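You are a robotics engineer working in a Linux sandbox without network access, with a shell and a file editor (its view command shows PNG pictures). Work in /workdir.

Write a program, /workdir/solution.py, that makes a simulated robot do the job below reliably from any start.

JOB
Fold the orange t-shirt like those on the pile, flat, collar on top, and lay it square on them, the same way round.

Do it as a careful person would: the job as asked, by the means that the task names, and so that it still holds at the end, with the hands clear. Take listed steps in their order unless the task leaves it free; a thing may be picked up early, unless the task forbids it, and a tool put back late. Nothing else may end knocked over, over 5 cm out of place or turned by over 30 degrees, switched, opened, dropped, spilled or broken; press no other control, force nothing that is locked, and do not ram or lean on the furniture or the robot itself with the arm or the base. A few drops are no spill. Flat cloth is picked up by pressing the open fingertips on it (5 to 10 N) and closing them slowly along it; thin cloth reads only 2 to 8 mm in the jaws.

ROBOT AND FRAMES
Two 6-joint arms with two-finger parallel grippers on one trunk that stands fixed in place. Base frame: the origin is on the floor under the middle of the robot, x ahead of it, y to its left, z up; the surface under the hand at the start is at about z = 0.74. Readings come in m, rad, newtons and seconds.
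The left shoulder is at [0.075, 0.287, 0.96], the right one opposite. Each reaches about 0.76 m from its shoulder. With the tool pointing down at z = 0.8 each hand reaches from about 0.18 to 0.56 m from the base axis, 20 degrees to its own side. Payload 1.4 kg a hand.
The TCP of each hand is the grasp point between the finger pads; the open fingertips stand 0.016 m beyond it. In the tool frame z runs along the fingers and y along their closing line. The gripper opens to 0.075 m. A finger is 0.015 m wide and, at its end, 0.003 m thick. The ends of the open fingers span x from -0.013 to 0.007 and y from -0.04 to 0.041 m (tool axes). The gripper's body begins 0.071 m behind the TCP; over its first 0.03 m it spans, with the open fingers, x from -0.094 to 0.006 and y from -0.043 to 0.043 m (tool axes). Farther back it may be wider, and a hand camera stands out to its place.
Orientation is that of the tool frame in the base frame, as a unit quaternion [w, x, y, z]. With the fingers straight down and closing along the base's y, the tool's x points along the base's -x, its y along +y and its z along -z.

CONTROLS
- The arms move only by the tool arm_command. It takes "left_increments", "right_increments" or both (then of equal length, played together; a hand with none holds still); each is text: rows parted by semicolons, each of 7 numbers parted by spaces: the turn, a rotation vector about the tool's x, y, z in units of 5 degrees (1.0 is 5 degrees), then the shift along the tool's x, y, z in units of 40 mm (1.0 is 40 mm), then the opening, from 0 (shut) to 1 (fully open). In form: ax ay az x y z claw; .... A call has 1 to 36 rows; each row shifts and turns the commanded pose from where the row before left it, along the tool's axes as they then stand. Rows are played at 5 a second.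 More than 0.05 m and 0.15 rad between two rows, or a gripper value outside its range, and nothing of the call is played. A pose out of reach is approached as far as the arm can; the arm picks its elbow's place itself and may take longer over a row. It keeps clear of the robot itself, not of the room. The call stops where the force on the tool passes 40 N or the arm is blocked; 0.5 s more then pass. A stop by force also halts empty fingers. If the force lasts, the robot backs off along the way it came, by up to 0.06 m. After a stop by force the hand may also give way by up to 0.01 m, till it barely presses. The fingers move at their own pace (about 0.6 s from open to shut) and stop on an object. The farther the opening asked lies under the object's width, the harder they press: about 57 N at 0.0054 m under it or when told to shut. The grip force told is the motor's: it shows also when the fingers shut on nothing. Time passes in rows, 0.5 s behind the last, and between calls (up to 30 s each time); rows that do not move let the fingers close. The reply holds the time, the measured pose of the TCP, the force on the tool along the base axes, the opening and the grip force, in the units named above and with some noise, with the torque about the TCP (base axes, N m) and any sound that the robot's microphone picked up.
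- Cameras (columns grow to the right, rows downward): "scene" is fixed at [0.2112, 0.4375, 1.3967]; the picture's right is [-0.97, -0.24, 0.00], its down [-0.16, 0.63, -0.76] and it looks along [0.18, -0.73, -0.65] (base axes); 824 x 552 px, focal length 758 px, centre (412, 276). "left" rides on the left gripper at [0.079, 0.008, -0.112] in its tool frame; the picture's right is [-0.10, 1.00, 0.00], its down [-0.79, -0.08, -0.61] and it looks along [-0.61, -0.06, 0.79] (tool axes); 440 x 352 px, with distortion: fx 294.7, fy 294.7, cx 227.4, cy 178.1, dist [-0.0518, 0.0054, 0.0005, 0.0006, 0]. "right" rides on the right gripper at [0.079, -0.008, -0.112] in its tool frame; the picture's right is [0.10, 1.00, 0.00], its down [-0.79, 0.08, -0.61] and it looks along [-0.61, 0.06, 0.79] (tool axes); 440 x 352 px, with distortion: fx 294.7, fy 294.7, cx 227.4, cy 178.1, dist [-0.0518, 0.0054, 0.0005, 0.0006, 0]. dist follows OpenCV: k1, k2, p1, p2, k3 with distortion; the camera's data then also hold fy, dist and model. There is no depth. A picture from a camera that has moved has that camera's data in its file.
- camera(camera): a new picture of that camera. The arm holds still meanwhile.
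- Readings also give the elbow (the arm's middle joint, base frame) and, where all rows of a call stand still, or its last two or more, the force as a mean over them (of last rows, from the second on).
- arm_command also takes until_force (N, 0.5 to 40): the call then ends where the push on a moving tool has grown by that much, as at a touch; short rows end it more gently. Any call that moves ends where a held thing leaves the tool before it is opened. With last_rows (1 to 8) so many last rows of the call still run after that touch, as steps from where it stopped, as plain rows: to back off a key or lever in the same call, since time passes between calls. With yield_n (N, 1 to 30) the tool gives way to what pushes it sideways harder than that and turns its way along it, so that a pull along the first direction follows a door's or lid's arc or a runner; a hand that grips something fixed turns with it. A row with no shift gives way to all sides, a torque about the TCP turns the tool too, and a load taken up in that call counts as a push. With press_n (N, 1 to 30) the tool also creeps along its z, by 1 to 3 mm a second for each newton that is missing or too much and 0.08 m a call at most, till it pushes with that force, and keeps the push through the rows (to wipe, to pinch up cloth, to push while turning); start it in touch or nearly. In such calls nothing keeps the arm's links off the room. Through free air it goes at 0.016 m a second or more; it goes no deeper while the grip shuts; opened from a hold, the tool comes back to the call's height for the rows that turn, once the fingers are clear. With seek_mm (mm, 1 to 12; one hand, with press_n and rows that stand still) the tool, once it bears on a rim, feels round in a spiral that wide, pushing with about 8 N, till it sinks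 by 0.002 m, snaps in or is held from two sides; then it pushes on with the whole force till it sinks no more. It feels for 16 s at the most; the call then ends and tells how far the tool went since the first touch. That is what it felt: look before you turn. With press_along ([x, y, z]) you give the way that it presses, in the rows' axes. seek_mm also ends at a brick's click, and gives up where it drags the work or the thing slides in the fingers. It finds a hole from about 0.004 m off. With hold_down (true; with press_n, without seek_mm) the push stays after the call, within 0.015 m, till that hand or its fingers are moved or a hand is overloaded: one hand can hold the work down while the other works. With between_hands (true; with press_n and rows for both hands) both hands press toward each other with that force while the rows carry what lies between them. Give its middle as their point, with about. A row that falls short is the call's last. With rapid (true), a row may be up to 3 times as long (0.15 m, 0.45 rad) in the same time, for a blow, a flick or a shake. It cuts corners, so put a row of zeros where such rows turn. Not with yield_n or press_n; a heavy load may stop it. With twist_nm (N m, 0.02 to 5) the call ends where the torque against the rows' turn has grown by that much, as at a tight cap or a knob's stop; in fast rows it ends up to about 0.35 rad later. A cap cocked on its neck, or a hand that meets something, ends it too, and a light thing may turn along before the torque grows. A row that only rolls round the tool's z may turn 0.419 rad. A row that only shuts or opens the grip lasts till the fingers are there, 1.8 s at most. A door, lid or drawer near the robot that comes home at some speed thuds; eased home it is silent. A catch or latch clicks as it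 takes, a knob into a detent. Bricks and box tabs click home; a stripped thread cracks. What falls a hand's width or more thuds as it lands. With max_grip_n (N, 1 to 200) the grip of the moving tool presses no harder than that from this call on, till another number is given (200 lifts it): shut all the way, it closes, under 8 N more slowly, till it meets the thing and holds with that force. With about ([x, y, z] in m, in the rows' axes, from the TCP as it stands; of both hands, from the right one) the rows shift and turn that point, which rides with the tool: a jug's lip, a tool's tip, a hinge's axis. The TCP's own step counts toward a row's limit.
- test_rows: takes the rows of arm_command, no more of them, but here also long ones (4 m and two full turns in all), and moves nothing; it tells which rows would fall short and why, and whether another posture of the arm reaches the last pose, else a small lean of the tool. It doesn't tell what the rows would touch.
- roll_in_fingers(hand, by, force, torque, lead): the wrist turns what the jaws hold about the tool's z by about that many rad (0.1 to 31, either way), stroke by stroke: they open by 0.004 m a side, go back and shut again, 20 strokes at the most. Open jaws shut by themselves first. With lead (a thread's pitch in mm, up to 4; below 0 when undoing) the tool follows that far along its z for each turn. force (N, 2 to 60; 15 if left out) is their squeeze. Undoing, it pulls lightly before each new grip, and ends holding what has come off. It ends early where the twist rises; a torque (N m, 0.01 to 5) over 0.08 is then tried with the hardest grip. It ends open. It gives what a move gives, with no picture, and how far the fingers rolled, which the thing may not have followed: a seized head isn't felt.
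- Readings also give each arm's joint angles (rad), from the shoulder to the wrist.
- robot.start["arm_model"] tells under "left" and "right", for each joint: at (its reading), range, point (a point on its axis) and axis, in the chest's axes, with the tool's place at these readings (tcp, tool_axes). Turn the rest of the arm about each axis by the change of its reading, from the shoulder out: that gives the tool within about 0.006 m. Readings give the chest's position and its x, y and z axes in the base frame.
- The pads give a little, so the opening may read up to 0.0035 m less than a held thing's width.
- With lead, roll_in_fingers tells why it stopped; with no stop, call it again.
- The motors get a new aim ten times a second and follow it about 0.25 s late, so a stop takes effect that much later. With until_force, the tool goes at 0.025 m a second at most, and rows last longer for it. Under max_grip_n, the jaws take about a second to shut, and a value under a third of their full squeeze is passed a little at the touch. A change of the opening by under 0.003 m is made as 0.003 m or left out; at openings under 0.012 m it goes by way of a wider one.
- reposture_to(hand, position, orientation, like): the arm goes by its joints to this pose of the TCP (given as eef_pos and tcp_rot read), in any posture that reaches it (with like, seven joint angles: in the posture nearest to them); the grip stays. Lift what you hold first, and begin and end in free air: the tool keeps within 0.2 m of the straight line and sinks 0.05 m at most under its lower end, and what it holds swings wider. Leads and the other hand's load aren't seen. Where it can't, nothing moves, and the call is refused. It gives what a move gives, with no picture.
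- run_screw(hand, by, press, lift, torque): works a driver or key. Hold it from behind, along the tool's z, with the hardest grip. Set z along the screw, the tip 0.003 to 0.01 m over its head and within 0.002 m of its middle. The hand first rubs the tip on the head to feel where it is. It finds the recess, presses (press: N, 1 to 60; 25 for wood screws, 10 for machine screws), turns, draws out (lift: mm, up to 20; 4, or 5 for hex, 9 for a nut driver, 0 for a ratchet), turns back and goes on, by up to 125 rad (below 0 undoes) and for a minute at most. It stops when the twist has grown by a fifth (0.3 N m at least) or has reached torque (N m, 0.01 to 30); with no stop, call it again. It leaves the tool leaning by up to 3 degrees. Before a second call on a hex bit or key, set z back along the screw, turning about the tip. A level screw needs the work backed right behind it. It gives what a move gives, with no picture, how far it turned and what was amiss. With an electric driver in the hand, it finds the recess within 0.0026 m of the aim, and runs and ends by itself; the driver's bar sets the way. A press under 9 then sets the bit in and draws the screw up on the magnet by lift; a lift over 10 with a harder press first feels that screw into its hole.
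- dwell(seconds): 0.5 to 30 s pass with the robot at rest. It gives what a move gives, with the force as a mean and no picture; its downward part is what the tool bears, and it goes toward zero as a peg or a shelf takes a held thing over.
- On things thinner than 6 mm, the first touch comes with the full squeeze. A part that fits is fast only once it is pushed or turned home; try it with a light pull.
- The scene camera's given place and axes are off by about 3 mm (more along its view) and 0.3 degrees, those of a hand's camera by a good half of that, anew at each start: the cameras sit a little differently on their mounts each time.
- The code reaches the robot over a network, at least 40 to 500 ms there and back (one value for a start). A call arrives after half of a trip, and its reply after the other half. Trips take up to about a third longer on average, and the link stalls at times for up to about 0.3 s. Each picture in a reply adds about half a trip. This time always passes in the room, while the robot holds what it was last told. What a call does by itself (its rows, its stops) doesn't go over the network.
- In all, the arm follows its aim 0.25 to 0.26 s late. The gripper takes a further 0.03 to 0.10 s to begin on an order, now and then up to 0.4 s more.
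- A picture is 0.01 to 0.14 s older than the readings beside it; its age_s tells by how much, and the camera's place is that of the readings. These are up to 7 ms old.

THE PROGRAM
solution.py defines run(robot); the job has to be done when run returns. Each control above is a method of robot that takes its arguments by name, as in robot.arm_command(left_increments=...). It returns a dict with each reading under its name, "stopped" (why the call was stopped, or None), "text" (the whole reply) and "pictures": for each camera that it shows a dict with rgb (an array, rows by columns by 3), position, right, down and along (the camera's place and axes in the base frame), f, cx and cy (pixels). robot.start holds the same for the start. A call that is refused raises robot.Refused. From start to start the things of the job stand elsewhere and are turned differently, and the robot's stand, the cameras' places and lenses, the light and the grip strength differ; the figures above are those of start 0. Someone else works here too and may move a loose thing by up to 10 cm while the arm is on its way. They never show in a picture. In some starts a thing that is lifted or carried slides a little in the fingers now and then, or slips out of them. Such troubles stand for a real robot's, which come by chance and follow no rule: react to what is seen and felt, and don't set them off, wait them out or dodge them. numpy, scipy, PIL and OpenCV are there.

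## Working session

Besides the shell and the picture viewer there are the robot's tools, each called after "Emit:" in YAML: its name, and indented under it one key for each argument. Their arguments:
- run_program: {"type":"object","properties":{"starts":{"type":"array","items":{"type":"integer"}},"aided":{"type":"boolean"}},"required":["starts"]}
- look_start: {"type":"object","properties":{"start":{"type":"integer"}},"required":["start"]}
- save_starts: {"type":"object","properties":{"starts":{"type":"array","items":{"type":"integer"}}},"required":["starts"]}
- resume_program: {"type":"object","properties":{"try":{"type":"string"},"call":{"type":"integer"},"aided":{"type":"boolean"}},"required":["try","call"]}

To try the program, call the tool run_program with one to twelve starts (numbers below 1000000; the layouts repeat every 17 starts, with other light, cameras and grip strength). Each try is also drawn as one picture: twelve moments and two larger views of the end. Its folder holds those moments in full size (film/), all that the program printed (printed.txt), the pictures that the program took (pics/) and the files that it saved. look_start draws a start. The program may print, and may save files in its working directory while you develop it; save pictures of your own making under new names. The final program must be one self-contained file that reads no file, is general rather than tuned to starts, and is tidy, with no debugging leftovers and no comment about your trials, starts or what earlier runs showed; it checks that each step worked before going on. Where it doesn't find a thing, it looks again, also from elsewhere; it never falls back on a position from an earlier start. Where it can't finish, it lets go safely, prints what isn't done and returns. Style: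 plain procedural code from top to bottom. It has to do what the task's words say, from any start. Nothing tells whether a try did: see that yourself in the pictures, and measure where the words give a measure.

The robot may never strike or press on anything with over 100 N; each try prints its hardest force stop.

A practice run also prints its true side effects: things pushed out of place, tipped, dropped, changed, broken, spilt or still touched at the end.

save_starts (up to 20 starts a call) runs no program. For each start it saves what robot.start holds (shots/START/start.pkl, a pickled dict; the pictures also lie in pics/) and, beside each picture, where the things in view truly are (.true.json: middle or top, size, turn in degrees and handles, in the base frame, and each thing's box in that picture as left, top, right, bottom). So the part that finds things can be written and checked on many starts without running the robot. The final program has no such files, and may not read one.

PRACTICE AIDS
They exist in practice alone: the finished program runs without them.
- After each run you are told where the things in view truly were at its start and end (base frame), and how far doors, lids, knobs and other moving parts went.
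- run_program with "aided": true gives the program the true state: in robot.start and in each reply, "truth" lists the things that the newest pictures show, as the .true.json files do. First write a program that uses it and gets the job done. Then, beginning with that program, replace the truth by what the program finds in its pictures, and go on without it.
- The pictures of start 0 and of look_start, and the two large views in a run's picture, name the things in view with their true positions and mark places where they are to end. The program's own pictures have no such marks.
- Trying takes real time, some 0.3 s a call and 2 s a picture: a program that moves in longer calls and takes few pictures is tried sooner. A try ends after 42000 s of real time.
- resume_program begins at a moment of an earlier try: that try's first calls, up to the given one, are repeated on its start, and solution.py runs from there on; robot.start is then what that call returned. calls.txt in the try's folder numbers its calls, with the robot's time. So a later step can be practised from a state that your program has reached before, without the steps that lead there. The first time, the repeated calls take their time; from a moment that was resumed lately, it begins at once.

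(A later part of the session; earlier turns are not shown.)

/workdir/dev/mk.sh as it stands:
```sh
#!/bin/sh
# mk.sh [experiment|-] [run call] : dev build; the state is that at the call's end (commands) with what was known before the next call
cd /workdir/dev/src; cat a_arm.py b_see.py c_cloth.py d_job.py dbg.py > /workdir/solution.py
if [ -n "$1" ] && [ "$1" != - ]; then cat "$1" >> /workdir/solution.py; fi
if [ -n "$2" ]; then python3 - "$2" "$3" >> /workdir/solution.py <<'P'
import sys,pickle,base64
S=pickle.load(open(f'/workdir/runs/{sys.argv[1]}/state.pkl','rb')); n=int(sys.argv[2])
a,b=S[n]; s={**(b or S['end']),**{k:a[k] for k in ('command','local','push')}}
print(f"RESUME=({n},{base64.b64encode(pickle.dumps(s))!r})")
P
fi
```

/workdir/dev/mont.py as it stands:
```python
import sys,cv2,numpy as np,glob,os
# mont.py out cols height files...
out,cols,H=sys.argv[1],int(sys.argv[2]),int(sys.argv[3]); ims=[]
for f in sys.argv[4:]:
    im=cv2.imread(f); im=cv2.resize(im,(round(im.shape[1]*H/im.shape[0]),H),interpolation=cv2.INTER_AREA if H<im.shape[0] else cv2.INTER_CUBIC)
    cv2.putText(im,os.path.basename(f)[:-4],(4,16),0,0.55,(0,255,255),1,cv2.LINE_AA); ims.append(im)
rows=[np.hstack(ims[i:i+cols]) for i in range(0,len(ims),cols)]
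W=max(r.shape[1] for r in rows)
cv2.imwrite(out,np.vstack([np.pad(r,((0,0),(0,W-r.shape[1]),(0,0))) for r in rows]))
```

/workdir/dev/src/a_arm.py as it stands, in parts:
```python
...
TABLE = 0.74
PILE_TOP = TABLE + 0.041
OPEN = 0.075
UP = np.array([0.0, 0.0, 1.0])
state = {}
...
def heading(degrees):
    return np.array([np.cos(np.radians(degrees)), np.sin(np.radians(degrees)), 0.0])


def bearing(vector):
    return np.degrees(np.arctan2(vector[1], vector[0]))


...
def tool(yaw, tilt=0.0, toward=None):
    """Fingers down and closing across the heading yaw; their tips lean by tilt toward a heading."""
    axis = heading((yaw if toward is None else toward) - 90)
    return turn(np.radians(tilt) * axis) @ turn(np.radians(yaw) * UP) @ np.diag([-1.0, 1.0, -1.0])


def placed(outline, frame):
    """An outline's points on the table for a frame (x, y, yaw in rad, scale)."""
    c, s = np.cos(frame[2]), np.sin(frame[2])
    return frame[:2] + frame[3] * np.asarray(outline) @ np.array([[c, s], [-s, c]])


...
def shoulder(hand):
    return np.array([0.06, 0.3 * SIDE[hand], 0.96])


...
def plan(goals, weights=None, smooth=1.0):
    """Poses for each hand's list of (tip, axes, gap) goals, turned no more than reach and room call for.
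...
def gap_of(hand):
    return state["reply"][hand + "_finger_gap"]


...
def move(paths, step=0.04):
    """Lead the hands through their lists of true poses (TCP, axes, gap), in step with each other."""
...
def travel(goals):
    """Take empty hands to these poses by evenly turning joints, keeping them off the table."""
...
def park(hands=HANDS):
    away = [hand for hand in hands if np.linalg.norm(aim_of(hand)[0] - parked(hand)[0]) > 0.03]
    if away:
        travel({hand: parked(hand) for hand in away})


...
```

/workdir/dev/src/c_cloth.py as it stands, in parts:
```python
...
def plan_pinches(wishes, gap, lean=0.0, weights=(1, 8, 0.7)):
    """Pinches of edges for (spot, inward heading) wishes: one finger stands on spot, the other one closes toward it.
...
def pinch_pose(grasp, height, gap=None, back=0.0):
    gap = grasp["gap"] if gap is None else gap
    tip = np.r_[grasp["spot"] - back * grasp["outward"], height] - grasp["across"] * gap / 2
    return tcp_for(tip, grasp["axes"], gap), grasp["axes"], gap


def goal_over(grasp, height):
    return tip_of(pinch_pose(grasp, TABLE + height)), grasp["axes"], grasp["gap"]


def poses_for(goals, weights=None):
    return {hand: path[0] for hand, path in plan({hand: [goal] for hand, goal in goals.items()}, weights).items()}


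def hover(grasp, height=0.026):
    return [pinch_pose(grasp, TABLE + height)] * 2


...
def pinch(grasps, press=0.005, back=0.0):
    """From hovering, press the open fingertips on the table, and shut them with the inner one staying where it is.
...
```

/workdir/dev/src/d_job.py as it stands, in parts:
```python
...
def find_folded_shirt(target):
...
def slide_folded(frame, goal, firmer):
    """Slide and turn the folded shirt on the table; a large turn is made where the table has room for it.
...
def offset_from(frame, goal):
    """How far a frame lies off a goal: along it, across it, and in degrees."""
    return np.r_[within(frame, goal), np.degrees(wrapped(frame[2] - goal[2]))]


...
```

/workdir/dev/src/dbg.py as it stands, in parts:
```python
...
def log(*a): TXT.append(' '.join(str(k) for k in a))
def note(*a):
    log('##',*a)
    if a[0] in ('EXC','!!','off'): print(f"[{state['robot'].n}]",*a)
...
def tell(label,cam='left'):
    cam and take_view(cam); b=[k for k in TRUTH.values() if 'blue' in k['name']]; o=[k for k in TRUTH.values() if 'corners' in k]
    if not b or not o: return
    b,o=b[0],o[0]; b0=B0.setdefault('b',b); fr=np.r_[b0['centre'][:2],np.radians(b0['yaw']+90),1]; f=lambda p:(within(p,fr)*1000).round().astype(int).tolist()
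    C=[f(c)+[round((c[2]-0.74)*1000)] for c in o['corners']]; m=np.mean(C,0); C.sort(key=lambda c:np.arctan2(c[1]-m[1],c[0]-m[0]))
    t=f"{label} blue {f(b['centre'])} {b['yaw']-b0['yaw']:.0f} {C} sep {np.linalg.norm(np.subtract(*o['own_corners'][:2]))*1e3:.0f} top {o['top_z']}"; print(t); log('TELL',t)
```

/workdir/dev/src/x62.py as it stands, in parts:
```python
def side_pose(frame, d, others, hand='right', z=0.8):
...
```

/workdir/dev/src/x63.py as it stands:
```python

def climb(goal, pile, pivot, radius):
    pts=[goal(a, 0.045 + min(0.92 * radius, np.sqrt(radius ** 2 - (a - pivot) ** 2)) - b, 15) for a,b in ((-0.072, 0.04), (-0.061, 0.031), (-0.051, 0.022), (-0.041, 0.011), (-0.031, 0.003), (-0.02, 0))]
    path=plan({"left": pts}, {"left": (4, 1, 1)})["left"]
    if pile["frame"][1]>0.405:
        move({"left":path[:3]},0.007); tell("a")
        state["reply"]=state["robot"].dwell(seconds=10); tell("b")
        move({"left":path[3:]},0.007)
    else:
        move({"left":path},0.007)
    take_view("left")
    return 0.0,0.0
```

View /tmp/f.png

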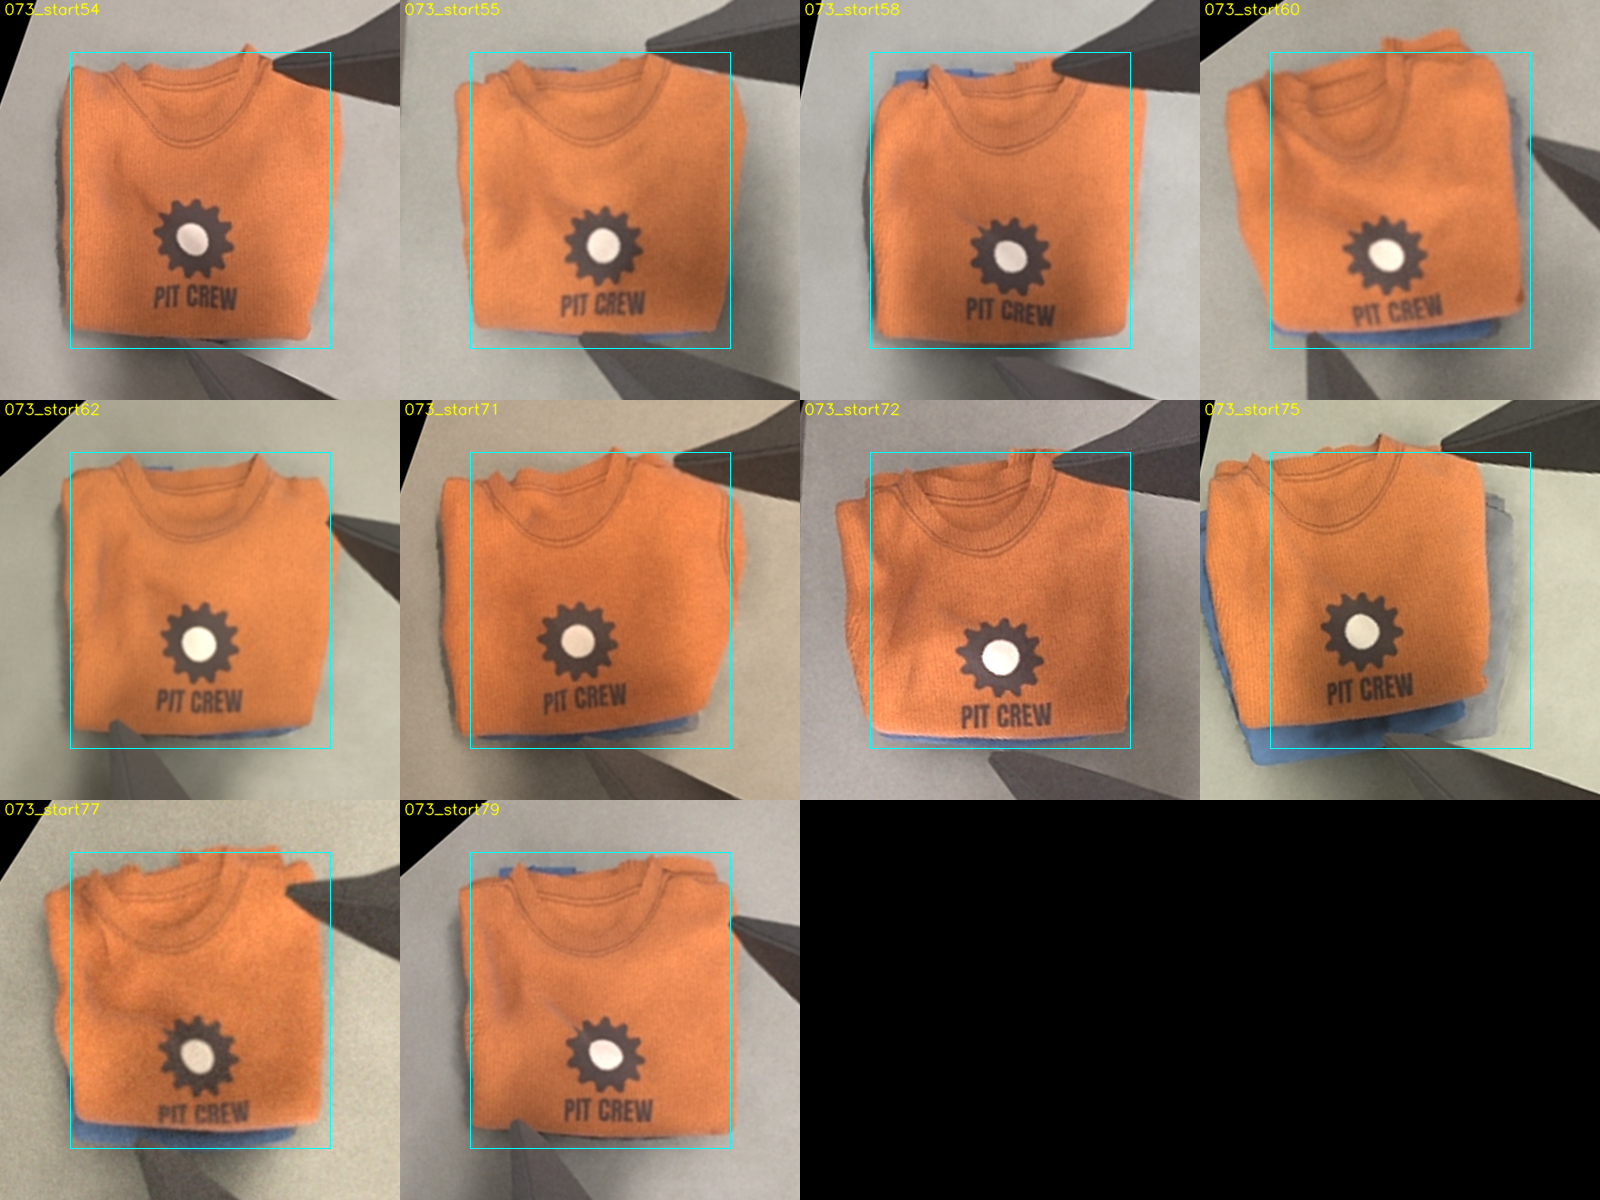

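```bash
cd /workdir/dev && ls; ls old old/* | head -120; ls /workdir/runs | sed 's/_start.*//' | sort | uniq -c | awk '{printf "%s:%s ",$2,$1}'
```

```text
camerr.py
crop.py
e1.py
e2.py
e3.py
ed.py
env.py
fake.py
fin.py
fins.py
gm_left.npy
gm_right.npy
kin.py
lb.py
lg.sh
lib.py
lib0.py
lib1.py
lib2.py
log.pkl
mk.sh
mont.py
old
ov.py
src
state.pkl
t.py
t10.py
t11.py
t12.py
t13.py
t14.py
t15.py
t16.py
t17.py
t18.py
t19.py
t2.py
t20.py
t21.py
t22.py
t23.py
t24.py
t25.py
t26.py
t27.py
t28.py
t29.py
t3.py
t30.py
t31.py
t32.py
t33.py
t34.py
t35.py
t36.py
t4.py
t40.py
t5.py
t6.py
t7.py
t8.py
t9.py
var.sh
vis0.py
old/a_arm.py
old/b_see.py
old/c_cloth.py
old/dbg.py
old/x1.py
old/x10.py
old/x11.py
old/x12.py
old/x13.py
old/x14.py
old/x15.py
old/x16.py
old/x17.py
old/x18.py
old/x19.py
old/x2.py
old/x3.py
old/x4.py
old/x5.py
old/x6.py
old/x7.py
old/x8.py
old/x9.py

old:
a_arm.py
b_see.py
c_cloth.py
dbg.py
src_031
src_040
src_041
src_046
src_059
src_061
src_065
src_070
src_071
x1.py
x10.py
x11.py
x12.py
x13.py
x14.py
x15.py
x16.py
x17.py
x18.py
x19.py
x2.py
x3.py
x4.py
x5.py
x6.py
x7.py
x8.py
x9.py

old/src_031:
a_arm.py
b_see.py
c_cloth.py
d_job.py
dbg.py
x16.py

old/src_040:
a_arm.py
b_see.py
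c_cloth.py
d_job.py
dbg.py
x19.py

old/src_041:
a_arm.py
b_see.py
c_cloth.py
d_job.py
dbg.py

old/src_046:
a_arm.py
b_see.py
c_cloth.py
d_job.py
dbg.py
x50.py
x51.py
x52.py
x53.py

old/src_059:
a_arm.py
b_see.py
c_cloth.py
d_job.py
dbg.py
x50.py
x51.py
x52.py
x53.py
x60.py

old/src_061:
a_arm.py
b_see.py
c_cloth.py
d_job.py
dbg.py
x50.py
x51.py
x52.py
x53.py
x60.py
x61.py

old/src_065:
a_arm.py
b_see.py
002:1 003:1 004:1 005:1 006:3 007:1 008:1 009:1 010:1 011:1 012:1 013:1 014:1 015:1 016:1 017:1 018:1 019:1 020:1 021:1 022:1 023:1 024:1 025:1 026:1 027:1 028:12 029:6 030:6 031:6 032:1 033:1 034:1 035:1 036:1 037:1 038:1 039:1 040:1 041:6 042:6 043:1 044:1 045:1 046:12 047:1 048:1 049:1 050:1 051:1 052:1 053:1 054:1 055:1 056:1 057:1 058:1 059:12 060:1 061:12 062:1 063:1 064:1 065:12 066:1 067:1 068:1 069:1 070:12 071:12 072:12 073:10 
```

```bash
cd /workdir/dev && for f in old/x9.py old/x10.py old/x11.py old/x12.py old/x13.py old/x14.py old/x15.py old/x17.py old/x18.py; do echo "== $f"; head -c 1100 $f; echo; done
```

```text
== old/x9.py
def pp(paths):
    for h,p in paths.items(): print('     ',h,[tuple(np.degrees(Rotation.from_matrix(k[1]@tool(0).T).as_rotvec()).round().astype(int).tolist()) for k in p])
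    return paths
def job():
    frame=np.array([0.3189,0.0025,-0.0138,1]); yaw=np.degrees(frame[2]); deep=0.04; w=0.083
    G=plan_pinches({h:(placed([deep,w*SIDE[h]],frame),yaw) for h in HANDS},0.066,(3,8,0.7))
    travel(over(G,0.09))
    move({h:hover(G[h],0.05) for h in HANDS}) or 1/0
    for h in HANDS: make_up_lag(h)
    pinch(G); move({h:[pinch_pose(G[h],TABLE,0.0)] for h in HANDS})
    for h in HANDS: take_view(h)
    def goal(h,x,z,t=0,g=0.0): return np.r_[x,w*SIDE[h],TABLE+z],turn(np.radians(t)*np.array([0,1,0]))@G[h]['axes'],g
    x0=frame[0]+deep
    way=[(x0,0.02,0),(x0,0.07,-5),(x0-0.01,0.13,-5),(x0-0.03,0.18,0),(0.29,0.21,0),(0.25,0.215,0)]
    move(pp(plan({h:[goal(h,*k) for k in way] for h in HANDS})),0.03) or 1/0; show()
    way=[(0.265,0.19,0),(0.295,0.16,5),(0.335,0.125,10)]
    move(pp(plan({h:[goal(h,*k) for k in way] for h in HANDS})),0.03) or 1/0; show()
    way=[(0.38,0.085,15),(0.42,0.05,2
== old/x10.py
def pp(paths):
    for h,p in paths.items(): print('     ',h,[(round(bearing(-k[1][:,0]*[1,1,0])),round(np.degrees(np.arccos(-k[1][2,2]))),round(bearing(k[1][:,2]))) for k in p])
    return paths
def job():
    for h in HANDS:
        state['local'][h]=np.zeros(3); state['push'][h]=np.zeros(3); state['command'][h]=to_command(h,parked(h))
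    frame,shape=state['strip']; yaw=np.degrees(frame[2]); outline=strip_outline(shape)
    corners={'left':outline[2],'right':outline[-3]}
    held={h:corners[h]-[0.022,0.022*SIDE[h]] for h in HANDS}; print(held)
    G=plan_pinches({h:(placed(held[h],frame),yaw+180+45*SIDE[h]) for h in HANDS},0.055,(2,8,0.5))
    travel(pp({h:[p] for h,p in over(G,0.07).items()}) and over(G,0.07))
    move({h:hover(G[h],0.032) for h in HANDS}) or 1/0
    for h in HANDS: settle(h,placed(outline,frame),TABLE+0.006,0.012)
    pinch(G); move({h:[pinch_pose(G[h],TABLE,0.0)] for h in HANDS})
    for h in HANDS: take_view(h)
    start=held['left'][0]; end=0.02; middle=(start+end)/2; r=(start-end)/2
    def goal(h,a,z,f,g=0.0):
        y=yaw-SIDE[h]*(45+90*f)
        return 
== old/x11.py
def job():
    hand='left'
    def at(x,y,yaw,z): return np.array([x,y,z]),tool(yaw),OPEN
    A=np.array([0.335,-0.002,-150]); B=np.array([0.42,0.02,30])
    travel({hand:pose_near(hand,*at(*A,0.85))}); move({hand:[pose_near(hand,*at(*A,0.8))]*2}); make_up_lag(hand)
    move(plan({hand:[at(*A,z) for z in (0.78,0.76,0.748,0.742)]})); show(); take_view(hand)
    for f0,f1 in ((0,0.5),(0.5,1)):
        move(plan({hand:[at(*(A+(B-A)*f),0.742) for f in np.linspace(f0,f1,12)[1:]]}),0.025); show()
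    take_view(hand)
    move(plan({hand:[at(*B,0.79),at(*B,0.85)]}))
    look_at('left',B[:2]); show()

== old/x12.py
def job():
    hand='left'
    frame=np.array([0.318,0.0405,np.radians(-10),1]); yaw=np.degrees(frame[2]); deep=0.042
    G=plan_pinches({hand:(placed([0.118,0.103-deep],frame),yaw-90)},0.07); g=G[hand]
    travel(over(G,0.09)); move({hand:hover(g,0.05)}); make_up_lag(hand)
    pinch(G); move({hand:[pinch_pose(g,TABLE,0.0)]})
    take_view(hand)
    P=np.array([0.515,0.451,np.radians(18),1]); py=18
    def goal(p,z,y): return np.r_[p,z],tool(y),0.0
    a=g['spot']; b=placed([-0.004,-0.21],P)
    move(plan({hand:[goal(a+(b-a)*f,0.755,yaw+(py-yaw)*f) for f in np.linspace(0,1,8)]}),0.03) or 1/0; show()
    for way in ([(-0.19,0.785),(-0.165,0.81),(-0.135,0.825),(-0.1,0.83),(-0.06,0.84)],[(-0.02,0.85)],[(0.01,0.855)],[(0.036,0.855)],[(0.052,0.83),(0.064,0.80)]):
        move(plan({hand:[goal(placed([-0.004,y],P),z,py) for y,z in way]}),0.03) or 1/0; show()
    take_view(hand)
    out=[(np.r_[placed([-0.004,y],P),z],tool(py),g) for y,z,g in ((0.064,0.8,0.0),(0.085,0.8,0.045),(0.085,0.805,0.045),(0.09,0.83,0.045),(0.09,0.88,0.045))]
    move(plan({hand:out}),0.03)
    look_at(hand,P[:2]); 
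== old/x13.py
def job():
    hand='left'
    P=np.array([0.515,0.451,np.radians(18),1]); py=18
    def at(a,c,yaw,z,g=OPEN): return np.r_[placed([a,c],P),z],tool(py+yaw),g
    A=np.array([-0.005,-0.005,5]); B=np.array([-0.008,0.03,-1])
    travel({hand:pose_near(hand,*at(*A,0.89))}); move({hand:[pose_near(hand,*at(*A,0.84))]*2}); make_up_lag(hand)
    move(plan({hand:[at(*A,z) for z in (0.82,0.80,0.789,0.783)]}))
    move(plan({hand:[at(*(A+(B-A)*f),0.783) for f in np.linspace(0,1,4)[1:]]}),0.025)
    move(plan({hand:[at(*B,0.82),at(*B,0.87)]})); show()
    look_at(hand,P[:2]); show()
    for c in (-0.06,0.06):
        travel({hand:pose_near(hand,*at(-0.1,c,0,0.86))}); make_up_lag(hand)
        move(plan({hand:[at(-0.1,c,0,z) for z in (0.83,0.80,0.789,0.783,0.783,0.81,0.86)]})); show()
    look_at(hand,P[:2]); show()

== old/x14.py
def job():
    for h in HANDS:
        state['local'][h]=np.zeros(3); state['push'][h]=np.zeros(3); state['command'][h]=to_command(h,parked(h))
    frame,shape=state['strip']
    hand='left'
    def at(x,y,yaw,z): return np.array([x,y,z]),tool(yaw),OPEN
    A=np.array([0.465,-0.002,-91]); B=np.array([0.405,0.07,-82])
    travel({hand:pose_near(hand,*at(*A,0.85))}); move({hand:[pose_near(hand,*at(*A,0.79))]*2}); make_up_lag(hand)
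    move(plan({hand:[at(*A,z) for z in (0.76,0.746,0.74)]}))
    move(plan({hand:[at(*(A+(B-A)*f),0.74) for f in np.linspace(0,1,6)[1:]]}),0.025)
    move(plan({hand:[at(*B,0.77),at(*B,0.85)]}))
    travel({hand:parked(hand)}); show()
    views=[look_at('right',B[:2])]; show()
    f,s,miss=fit_outline(views,frame+[-0.06,0.03,0.15,0],strip_outline,[0.015]*6+[0.01]*3,TABLE+0.006); print(f,s,placed([0.246,0],f))

== old/x15.py
def job():
    travel({h:parked(h) for h in HANDS})
    views=[take_view('scene')]
    for h in HANDS:
        views.append(look_at(h,np.array([0.45,-0.03])))
        travel({h:(np.array([0.27,0.07*SIDE[h],0.96]),tool(0),OPEN)}); views.append(take_view(h))
        travel({h:parked(h)})
    frame,match=search(views,orange,SHIRT,CLOTH); print('coarse',frame,match)
    frame,miss=fit_shirt(views,frame,True); state['frame']=frame
    print('fine',frame,{h:np.degrees(o).round(1) for h,o in state['offsets'].items()},[round(float((k<0.004).mean()),2) for k in miss])
    print('true',true_frame(truth(state['robot'].start)['orange t-shirt']))
    views.append(look_at('left',np.array([0.43,0.4])))
    box=np.array([[-.122,-.107],[.122,-.107],[.122,.107],[-.122,.107]])
    P,match=search(views,blue,box,0.78,range(-45,45,3)); print('pile',P,match)
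    views.append(look_at('left',P[:2],1.16))
    print([(k['name'],k['centre'],k['yaw']+90) for k in truth().values() if 'yaw' in k])
    travel({'left':parked('left')})
    pickle.dump(views,open('views.pkl','wb'))

== old/x17.py
def job():
    pile=state['pile']; frame=state['shirt']['frame']; spot = placed([state['shirt']["outline"][0, 0] + 0.045, 0], frame)
    far = np.linalg.norm(pile["frame"][:2] - spot); onward = (pile["frame"][:2] - spot) / far
    def goal(along, height, gap=0.0):
        return np.r_[pile["frame"][:2] + along * onward, TABLE + height], tool(bearing(onward) - 90), gap
    a=aim_of('left')
    way = [(0.003 - far, 0.04), (0.015 - far, 0.075), (0.045 - far, 0.105), (-0.05, 0.115), (0.05, 0.115),(0.075, 0.09),(0.09, 0.06),(0.09, 0.06)]
    move({'left':[(a[0]+0.02*UP,a[1],0.0)]+plan({'left':[goal(*p) for p in way]})['left']},0.03)
    move(plan({"left": [goal(0.111, height, 0.045) for height in (0.06, 0.065, 0.09, 0.14)]}), 0.03); show()
    for k in range(2):
        slide([np.r_[pile['frame'][:2], share*np.radians(43)] for share in np.linspace(0,1,7)], PILE_TOP-0.011, np.radians(-91+43*k)); show()
        look_at('left',pile['seen at'])
    s=see_folded(pile['seen at'],pile['frame'][2],pile); note('off',offset_from(s['frame'],pile['frame']),s['outline'][2]*2); show()

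== old/x18.py
def job():
    pile=state['pile']; P=pile['frame']; yaw=np.degrees(P[2]); a=aim_of('left'); w=0.062; H=0.125; T=8
    def goal(a,h,f=0.0): return np.r_[placed([-0.015,a],P),TABLE+h],tool(yaw,T*f),0.0
    way=[(-0.2,0.045,0.4),(-0.2,0.08,0.8),(-0.175,H,1),(-0.14,H,1),(-0.05,H,1),(0.0,H,1),(0.04,H,0.7),(w+0.008,0.09,0.3),(w+0.018,0.06,0),(w+0.018,0.06,0)]
    path=[(a[0]+0.024*UP,a[1],0.0)] + plan({"left": [goal(*point) for point in way]})["left"]
    move({'left':path[:5]},0.025); show()
    for k in range(5,8): move({'left':path[k:k+1]},0.005); show()
    move({'left':path[8:]},0.008); show()
    tip,axes,_=goal(w+0.018,0.06)
    move(plan({"left": [(tip+0.021*heading(yaw+90)+h*UP,axes,0.045) for h in (0,0.005,0.03,0.08)]}), 0.03)
    s=see_folded(pile['seen at'],pile['frame'][2],pile); note('off',offset_from(s['frame'],pile['frame']),s['outline'][2]*2); show()
    inspect(pile['frame'],dirs=(60,))
```

```bash
cd /workdir/dev && for f in old/x16.py old/x19.py src/x50.py src/x51.py src/x52.py src/x53.py src/x60.py src/x61.py src/x62.py src/x63.py; do echo "== $f"; grep -n "plan_pinches\|^def \|^#\|way *=" $f | cut -c1-230; done
```

```text
== old/x16.py
1:def job():
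== old/x19.py
1:def job():
4:    way=[(-0.2,0.045,0.4),(-0.2,0.08,0.8),(-0.175,H,1),(-0.14,H,1),(-0.05,H,1),(0.0,H,1),(0.035,H,0.8),(w+0.004,0.09,0.4),(w+0.018,0.06,0),(w+0.018,0.06,0)]
== src/x50.py
1:def side_pose(frame, d, others, hand='right', z=0.8):
12:def job():
17:    grasp = plan_pinches({"left": (placed(held, frame), np.degrees(frame[2]) - 90)}, OPEN)["left"]
== src/x51.py
1:def side_pose(frame, d, others, hand='right', z=0.8):
12:def job():
17:    grasp = plan_pinches({"left": (placed(held, frame), np.degrees(frame[2]) - 90)}, OPEN)["left"]
== src/x52.py
1:def side_pose(frame, d, others, hand='right', z=0.8):
12:def job():
17:    grasp = plan_pinches({"left": (placed(held, frame), np.degrees(frame[2]) - 90)}, OPEN)["left"]
== src/x53.py
1:# (across, along from the end, height, tilt, step)
4:def job():
9:    grasp = plan_pinches({"left": (placed(held, frame), np.degrees(frame[2]) - 90)}, OPEN)["left"]
== src/x60.py
1:# (across, along from the end, height, lean, step)
4:def job():
9:    grasp = plan_pinches({"left": (placed(held, frame), np.degrees(frame[2]) - 90)}, OPEN)["left"]
== src/x61.py
1:def side_pose(frame, d, others, hand='right', z=0.8):
14:def job():
19:    grasp = plan_pinches({"left": (placed(held, frame), np.degrees(frame[2]) - 90)}, OPEN)["left"]
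== src/x62.py
1:def side_pose(frame, d, others, hand='right', z=0.8):
14:def job():
19:    grasp = plan_pinches({"left": (placed(held, frame), np.degrees(frame[2]) - 90)}, OPEN, 2.5)["left"]
== src/x63.py
2:def climb(goal, pile, pivot, radius):
```

```bash
cd /workdir/runs && ls 073_start75/pics | tr '\n' ' '; grep -n "climb\|TELL" 073_start75/log.txt | cut -c1-220; ls 073_start75/film
```

```text
000_left.json 000_left.png 000_right.json 000_right.png 000_scene.json 000_scene.png 004_left.json 004_left.png 006_left.json 006_left.png 010_right.json 010_right.png 013_right.json 013_right.png 017_left.json 017_left.png 019_left.json 019_left.png 025_right.json 025_right.png 031_left.json 031_left.png 042_left.json 042_left.png 046_right.json 046_right.png 048_scene.json 048_scene.png 052_left.json 052_left.png 058_right.json 058_right.png 069_left.json 069_left.png 073_right.json 073_right.png 076_scene.json 076_scene.png 079_left.json 079_left.png 080_right.json 080_right.png 092_left.json 092_left.png 095_right.json 095_right.png 098_scene.json 098_scene.png 100_left.json 100_left.png 109_left.json 109_left.png 112_left.json 112_left.png 115_left.json 115_left.png 122_left.json 122_left.png 124_left.json 124_left.png 126_left.json 126_left.png 129_left.json 129_left.png 131_left.json 131_left.png 133_left.json 133_left.png 135_left.json 135_left.png 141_left.json 141_left.png 146_left.json 146_left.png 156_left.json 156_left.png 159_left.json 159_left.png 163:TELL start blue [0, 0] 0 [[-130, -348, 26], [100, -367, 13], [120, -185, 4], [-108, -159, 20]] sep 30 top 0.778
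174:[96] pile_edge<climb<draw_on_pile camera {'camera': 'left'} w=928
175:[97] climb<draw_on_pile<attempt t=197.9 w=948 n=4 l tip=[0.45  0.367 0.891] err=[ 1. -3. -4.] F=[ 1.  0. -2.] gap=0.0072 gf=18
176:[98] pile_edge<climb<draw_on_pile camera {'camera': 'left'} w=950
177:   climb -0.072 -0.0087 -0.0005 [[0.435, 0.427, 0.771]]
178:[99] climb<draw_on_pile<attempt t=199.3 w=968 n=3 l tip=[0.451 0.378 0.9  ] err=[ 3. -4. -4.] F=[ 1. -0. -2.] gap=0.0072 gf=18
179:[100] pile_edge<climb<draw_on_pile camera {'camera': 'left'} w=970
180:   climb -0.061 -0.0087 0.0123 [[0.432, 0.439, 0.771]]
181:[101] climb<draw_on_pile<attempt t=201.7 w=1002 n=8 l tip=[0.45  0.388 0.938] err=[ 3. -3. -2.] F=[-2. -1. -2.] gap=0.0072 gf=18
182:[102] pile_edge<climb<draw_on_pile camera {'camera': 'left'} w=1005
183:   climb -0.051 -0.0087 0.0138 [[0.432, 0.439, 0.771]]
184:[103] climb<draw_on_pile<attempt t=203.0 w=1020 n=2 l tip=[0.448 0.399 0.937] err=[ 1. -3. -1.] F=[ 3. -1.  0.] gap=0.0072 gf=18
185:[104] pile_edge<climb<draw_on_pile camera {'camera': 'left'} w=1022
186:   climb -0.041 -0.0087 0.0235 [[0.429, 0.447, 0.771]]
187:[105] climb<draw_on_pile<attempt t=204.6 w=1043 n=4 l tip=[0.448 0.409 0.947] err=[ 1. -3.  1.] F=[-0. -0.  0.] gap=0.0072 gf=18
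188:[106] pile_edge<climb<draw_on_pile camera {'camera': 'left'} w=1045
189:   climb -0.031 -0.0087 0.04 [[0.426, 0.462, 0.773]]
190:[107] climb<draw_on_pile<attempt t=206.2 w=1065 n=4 l tip=[0.447 0.42  0.955] err=[ 1. -4.  1.] F=[-1. -0.  0.] gap=0.0072 gf=18
191:[108] pile_edge<climb<draw_on_pile camera {'camera': 'left'} w=1067
192:   climb -0.02 -0.0087 0.0515 [[0.422, 0.473, 0.775]]
193:## off climb -0.009 0.03 0.052
194:TELL high blue [-12, 46] 9 [[-82, -95, 42], [119, -75, 38], [98, 25, 192], [-90, 34, 188]] sep 104 top 0.992
206:TELL end blue [-14, 60] 14 [[-74, -66, 62], [143, -40, 6], [111, 153, 40], [-103, 124, 55]] sep 96 top 0.823
220:TELL pat blue [-14, 60] 14 [[-74, -65, 60], [143, -40, 6], [111, 153, 39], [-105, 123, 53]] sep 96 top 0.822
00_0s.png
01_18s.png
02_36s.png
03_53s.png
04_71s.png
05_88s.png
06_112s.png
07_128s.png
08_152s.png
09_181s.png
10_214s.png
11_249s.png
```

```bash
cd /workdir/dev && cp -r src old/src_073 && cat src/x62.py | head -14; grep -n "^\[7[4-9]\]\|^\[8[0-7]\]\|## folded\|## fit" /workdir/runs/073_start75/log.txt | cut -c1-170 | tail -22; sed -n 76,80p /workdir/runs/073_start75/calls.txt | cut -c1-120
```

```text
def side_pose(frame, d, others, hand='right', z=0.8):
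    mount = orthonormal(np.array([[-0.1 * SIDE[hand], 1, 0], [-0.79, -0.08 * SIDE[hand], -0.61],[-0.61, -0.06 * SIDE[hand], 0.79]]).T)
    dd,el,r,roll=(a.ravel() for a in np.meshgrid(np.radians(d+np.degrees(frame[2])+np.arange(-40,41,10)),np.radians(np.arange(10,56,5)),[0.24,0.28,0.32,0.36,0.4],np.radians(np.arange(0,360,15))))
    off=np.c_[np.cos(dd)*np.cos(el),np.sin(dd)*np.cos(el),np.sin(el)]; cam=np.r_[frame[:2],z]+r[:,None]*off; along=-off
    down=unit(-UP+along*along[:,2:]); down=down*np.cos(roll)[:,None]+np.cross(along,down)*np.sin(roll)[:,None]
    axes=np.stack([np.cross(down,along),down,along],-1)@mount.T; places=cam-axes@np.array([0.079,0.008*SIDE[hand],-0.112])
    f,b=strains(hand,places,axes,OPEN); ang=joints(hand,places,axes)[0]
    good=(f<-0.004).all(1)&(np.abs(ang[:,3:])<[1.42,1.4,1.93]).all(1)&(places[:,0]>0.2)&((b[0][...,2]-b[1]).min(1)>0.8)
    for pose in others: good[good]=overlaps((b[0][good],b[1]),balls_of(OTHER[hand],*pose)).max(-1)<-0.01
    k=np.where(good,-el-1.0*np.abs(wrapped(dd-np.radians(d)-frame[2]))-0.05*np.abs(wrapped(roll))-r,-99).argmax()
    log('side',good.sum(),np.degrees([dd[k],el[k],roll[k]]),r[k]); return places[k],axes[k],OPEN
WAY=[(-0.225,-.005,.16,-25,.012),(-0.21,-.01,.2,-40,.012),(-0.17,-.01,.23,-45,.012),(-0.12,-.01,.24,-45,.012),(-0.09,-.01,.225,-45,.008),(-0.055,-.01,.21,-38,.008),(-0.02,-.01,.195,-28,.008),(0.012,-.008,.17,-15,.008),(0.036,-.006,.143,-5,.008),(0.056,-.004,.115,0,.008),(0.072,-.004,.085,0,.008),(0.083,-.004,.052,0,.005)]
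ALONG=0.02; SHOW=(-0.225,-0.21,-0.12,-0.055,0.012,0.056)
def job():
132:[78] look_at<find_folded<find_pile camera {'camera': 'left'} w=607
137:## folded [0.428 0.441 0.013 1.   ] 0.84 [0.929 0.    0.    0.   ]
139:[79] travel<slide<slide_folded t=159.5 w=609 n=14 l tip=[ 0.322 -0.023  0.853] err=[2. 2. 4.] F=[-0.  1.  1.] gap=0.0748 gf=0
140:[80] slide<slide_folded<attempt t=160.7 w=609 n=3 l tip=[ 0.32  -0.024  0.802] err=[0. 2. 3.] F=[-0.  0.  2.] gap=0.0748 gf=0
141:[81] slide<slide_folded<attempt t=162.2 w=621 n=4 l tip=[ 0.319 -0.022  0.751] err=[-1.  6. 13.] F=[-5.  3. 24.] gap=0.0744 gf=0
142:[82] slide<slide_folded<attempt t=169.0 w=752 n=31 l tip=[0.428 0.142 0.745] err=[-11. -13.   9.] F=[-4. -3. 11.] gap=0.0748 gf=0
143:[83] slide<slide_folded<attempt t=170.5 w=769 n=4 l tip=[0.445 0.152 0.84 ] err=[ 5. -3. -5.] F=[ 1. -0. -2.] gap=0.0748 gf=0
144:[84] travel<look_at<find_folded t=173.4 w=771 n=11 l tip=[0.386 0.196 1.09 ] err=[ 3.  2. -2.] F=[ 2. -0.  2.] gap=0.0748 gf=0
145:[85] look_at<find_folded<find_folded_shirt camera {'camera': 'left'} w=771
146:## fit folded [0.422 0.161] -7.2 [-0.003  0.     0.002] 0.82
147:## fit folded [0.424 0.16 ] 83.4 [-0.024  0.017 -0.001] 0.81
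148:## fit folded [0.423 0.16 ] 173.4 [-0.004 -0.     0.   ] 0.79
149:## fit folded [0.424 0.16 ] 263.6 [-0.023  0.018 -0.   ] 0.8
150:## folded [ 0.422  0.161 -0.127  1.   ] 0.82 [0.875 0.    0.    0.   ]
151:[86] travel<look_at<find_folded t=180.6 w=775 n=30 l tip=[0.394 0.437 1.089] err=[ 1. -2. -3.] F=[ 1. -0.  1.] gap=0.0748 gf=0
152:[87] look_at<find_folded<find_pile camera {'camera': 'left'} w=775
157:## folded [0.428 0.442 0.021 1.   ] 0.84 [0.946 0.    0.    0.   ]
200:## fit folded [0.442 0.482] -82.1 [-0.01  0.01  0.  ] 0.87
201:## fit folded [0.443 0.482] 8.1 [-0.014  0.011  0.001] 0.87
202:## fit folded [0.442 0.482] 97.9 [-0.01   0.01   0.001] 0.87
203:## fit folded [0.442 0.482] 188.0 [-0.014  0.012 -0.   ] 0.88
204:## folded [0.443 0.482 0.142 1.   ] 0.87 [0.    0.839 0.    0.   ]
76 151.8 s camera
77 155.6 s arm_command
78 155.7 s camera
79 159.5 s arm_command
80 160.7 s arm_command
```

```bash
cd /workdir/dev && (head -11 src/x62.py; cat <<'P'
END=1; SEE=(0,3,6)
def job():
    pile=state['pile']; shirt=find_folded_shirt(state['shirt']['frame'][:2]); tell("start",None)
    if END>0 and shirt['frame'][0]<0.37:
        goal=shirt['frame']+[0.39-shirt['frame'][0],0.05,0,0]; slide_folded(shirt['frame'],goal,0); shirt=find_folded_shirt(goal[:2]); tell("slid",None)
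    frame,place=shirt['frame'],pile['frame']; L=shirt['outline'][2,0]; held=L-0.052; out=np.degrees(frame[2])+90-90*END
    grasp=plan_pinches({"left":(placed([END*held,0],frame),out+180)},OPEN,2.5)["left"]
    yaw0=bearing(-grasp['axes'][:,0]); yaw1=yaw0+np.degrees(place[2]-frame[2])%360; radius=L+held+0.012
    log('yaws',yaw0,yaw1)
    travel(poses_for({"left":goal_over(grasp,0.11)})); move({"left":hover(grasp,0.05)})
    pinch({"left":grasp},0.065*np.sum((grasp["spot"]-shoulder("left")[:2])**2)-0.004)
    lift=[(np.r_[placed([END*(-L+(L+held)*np.cos(np.radians(a))),0],frame),TABLE+0.015+radius*np.sin(np.radians(a))],tool(yaw0),0.0) for a in (10,25,40,55,70,82)]
    top=lift[-1][0]*[1,1,0]+UP*(PILE_TOP+radius+0.025); Lp=pile['outline'][2,0]
    def at(along,h): return np.r_[placed([END*along,0],place),PILE_TOP+h],tool(yaw1),0.0
    over=at(-Lp-(0.005 if END>0 else 0.03),radius+0.025)
    carry=[(top+(over[0]-top)*f,tool(yaw0+(yaw1-yaw0)*f),0.0) for f in np.linspace(0,1,8)]
    lay=[over]+[at(-Lp+d+radius*np.cos(np.radians(a)),h+radius*np.sin(np.radians(a))) for a,d,h in ((88,-0.005,-0.005),(78,-0.005,-0.012),(65,0,-0.012),(52,0,-0.008),(40,0,-0.004),(28,0,0),(15,0,0.004),(2,0,0.006))]
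    tip,axes,_=lay[-1]; onward=heading(np.degrees(place[2])+90-90*END)
    away=[(tip+0.024*onward+high*UP,axes,0.052) for high in (0,0.005,0.03,0.08)]
    path=plan({"left":lift+carry+lay+away},{"left":(4,1,1)})["left"]; a,b=len(lift)+len(carry),len(lift)+len(carry)+len(lay)
    move({"left":[pinch_pose(grasp,TABLE+0.015,0.0)]+path[:len(lift)+1]},0.02); note("off","gap",gap_of("left")); tell("hang","scene")
    move({"left":path[len(lift)+1:a]},0.02)
    travel({'right':side_pose(place,-100,path[a:],z=0.86)})
    for k in range(len(lay)):
        move({"left":path[a+k:a+k+1]},0.008)
        if k in SEE: tell(f"lay{k}","right")
    move({"left":path[b:]},0.03); park(['right'])
    s=find_folded_shirt(pile['seen at']); note("off","pile",offset_from(s["frame"],pile["frame"]),s["outline"][2]*2); tell("end",None)
P
) > src/x70.py && ./mk.sh x70.py 073_start75 78
```

```text
(no output)
```

Emit:
resume_program:
  try: "073_start75"
  call: 78
  aided: true

```text
start 75: the program ran to its end; ended at 243 s after 37 calls; force stops 0; side effects: none; picture: runs/074_start75/film.png
truly, at the start (base frame, m): orange t-shirt middle [0.456, -0.009, 0.742], its own corners (two of the hem, then the upper outer ends) [[0.211, -0.21, 0.742], [0.183, 0.154, 0.742], [0.562, 0.275, 0.743], [0.603, -0.273, 0.743]], the middle of its top edge [0.679, 0.008, 0.742], 100% lying open; folded blue t-shirt middle [0.435, 0.427, 0.771], turned -89.0 degrees; folded grey t-shirt middle [0.435, 0.429, 0.75], turned -90.0 degrees
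truly, at the end (base frame, m): orange t-shirt middle [0.414, 0.444, 0.805], its own corners (two of the hem, then the upper outer ends) [[0.477, 0.535, 0.781], [0.549, 0.46, 0.795], [0.458, 0.483, 0.803], [0.365, 0.467, 0.817]], the middle of its top edge [0.534, 0.443, 0.816], 22% lying open; folded blue t-shirt middle [0.435, 0.427, 0.771], turned -89.0 degrees; folded grey t-shirt middle [0.435, 0.429, 0.75], turned -90.0 degrees
slid blue [0, 0] 0 [[-168, -514, 6], [60, -494, 19], [46, -304, 25], [-185, -331, 13]] sep 31 top 0.779
[92] off gap 0.007
hang blue [0, 0] 0 [[-49, -424, 187], [28, -477, 64], [102, -391, 85], [18, -292, 230]] sep 30 top 1.026
lay0 blue [0, 0] 0 [[-181, -54, 242], [-159, -67, 214], [-40, 63, 190], [-87, 97, 179]] sep 45 top 1.032
lay3 blue [0, 0] 0 [[-136, -61, 45], [0, -33, 204], [31, 101, 126], [-123, 93, 63]] sep 129 top 0.98
lay6 blue [0, 0] 0 [[-117, -61, 58], [94, -26, 136], [82, 77, 49], [-100, 99, 66]] sep 146 top 0.91
[115] EXC Trouble('the shirt is not found neatly folded') ['job:1270', 'find_folded_shirt:828']
```

```bash
cd /workdir/dev && ls /workdir/runs/074_start75/pics | grep png | tr '\n' ' '; python3 mont.py /tmp/m.png 3 400 $(ls /workdir/runs/074_start75/pics/*.png | tail -8 | head -6)
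```

```text
101_left.png 104_left.png 112_left.png 119_scene.png 124_right.png 128_right.png 133_right.png 140_left.png 143_left.png 145_left.png 
```

View /tmp/m.png

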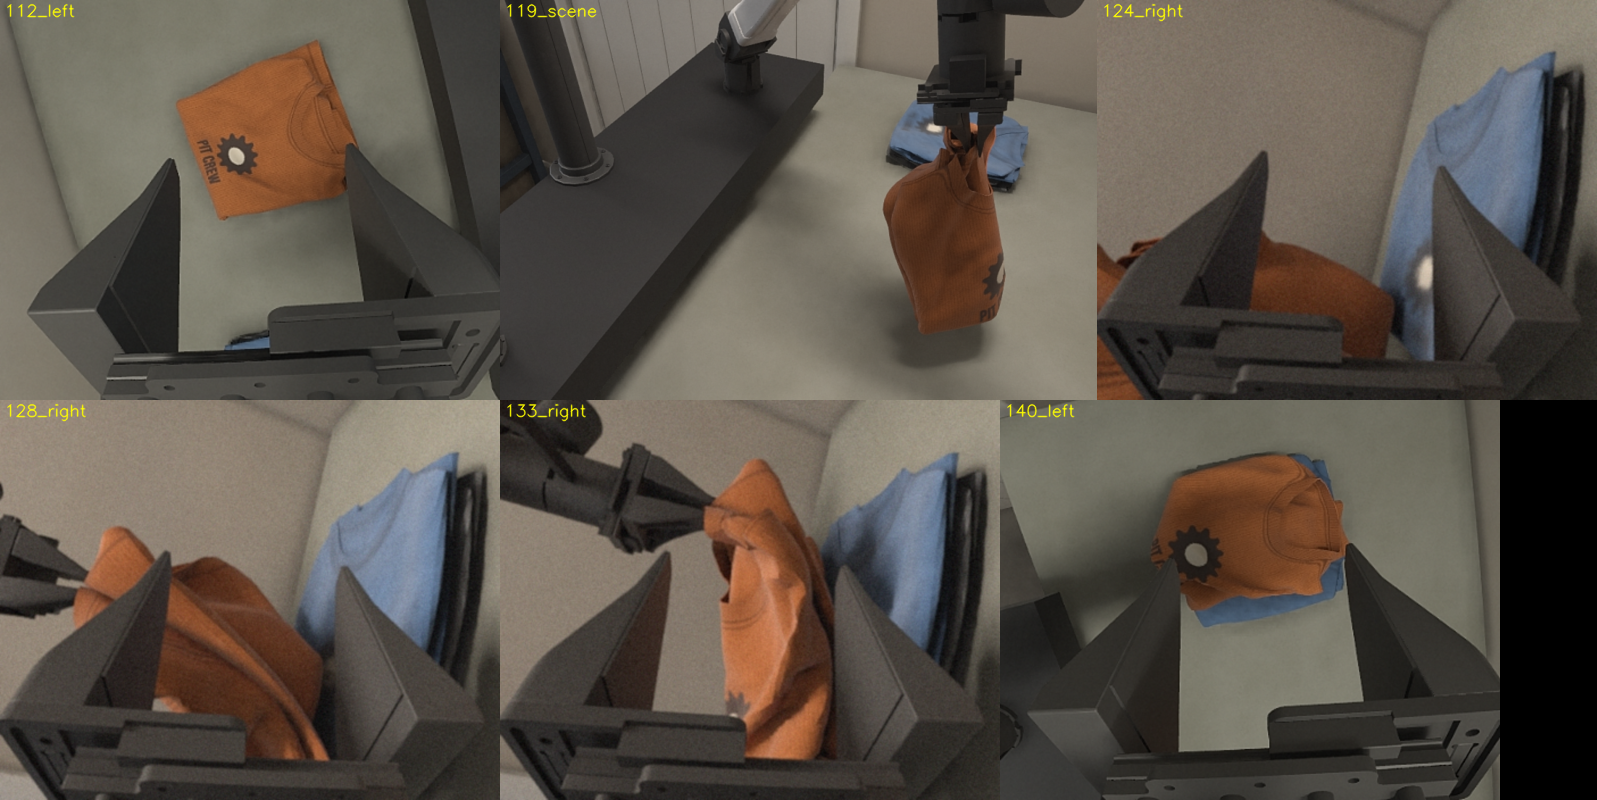

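```bash
cd /workdir/dev && sed -i 's/^END=1; SEE=(0,3,6)/END=-1; SEE=(0,2,4,6)/; s/place,-100,path\[a:\],z=0.86/place,-100,path[a:],z=0.89/' src/x70.py && ./mk.sh x70.py 073_start75 78
```

```text
(no output)
```

Emit:
resume_program:
  try: "073_start75"
  call: 78
  aided: true

```text
start 75: the program ran to its end; ended at 219 s after 27 calls; force stops 0; side effects: none; picture: runs/075_start75/film.png
truly, at the start (base frame, m): orange t-shirt middle [0.456, -0.009, 0.742], its own corners (two of the hem, then the upper outer ends) [[0.211, -0.21, 0.742], [0.183, 0.154, 0.742], [0.562, 0.275, 0.743], [0.603, -0.273, 0.743]], the middle of its top edge [0.679, 0.008, 0.742], 100% lying open; folded blue t-shirt middle [0.435, 0.427, 0.771], turned -89.0 degrees; folded grey t-shirt middle [0.435, 0.429, 0.75], turned -90.0 degrees
truly, at the end (base frame, m): orange t-shirt middle [0.446, 0.439, 0.8], its own corners (two of the hem, then the upper outer ends) [[0.586, 0.432, 0.752], [0.531, 0.448, 0.821], [0.486, 0.43, 0.824], [0.487, 0.502, 0.802]], the middle of its top edge [0.528, 0.418, 0.81], 24% lying open; folded blue t-shirt middle [0.435, 0.427, 0.771], turned -89.0 degrees; folded grey t-shirt middle [0.435, 0.429, 0.75], turned -90.0 degrees
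[85] off gap 0.0058
hang blue [0, 0] 0 [[-270, -503, 96], [-172, -525, 218], [-172, -376, 253], [-265, -353, 90]] sep 77 top 1.022
lay0 blue [0, 0] 0 [[94, -58, 266], [212, -74, 105], [184, 91, 96], [98, 74, 211]] sep 58 top 1.029
lay2 blue [0, 0] 0 [[33, -49, 214], [150, -83, 68], [150, 100, 55], [58, 85, 166]] sep 62 top 0.989
lay4 blue [0, 0] 0 [[-48, -48, 179], [73, -96, 46], [135, 96, 55], [4, 89, 131]] sep 69 top 0.956
lay6 blue [0, 0] 0 [[-86, -58, 144], [70, -100, 45], [125, 97, 55], [-27, 92, 84]] sep 78 top 0.904
[105] off pile [ 0.019  0.014 -9.589] [0.229 0.205]
end blue [0, 0] 0 [[-120, -58, 63], [69, -102, 42], [115, 98, 61], [-62, 84, 60]] sep 90 top 0.833
```

```bash
cd /workdir/dev && python3 mont.py /tmp/m.png 3 400 $(ls /workdir/runs/075_start75/pics/*.png | tail -6)
```

```text
(no output)
```

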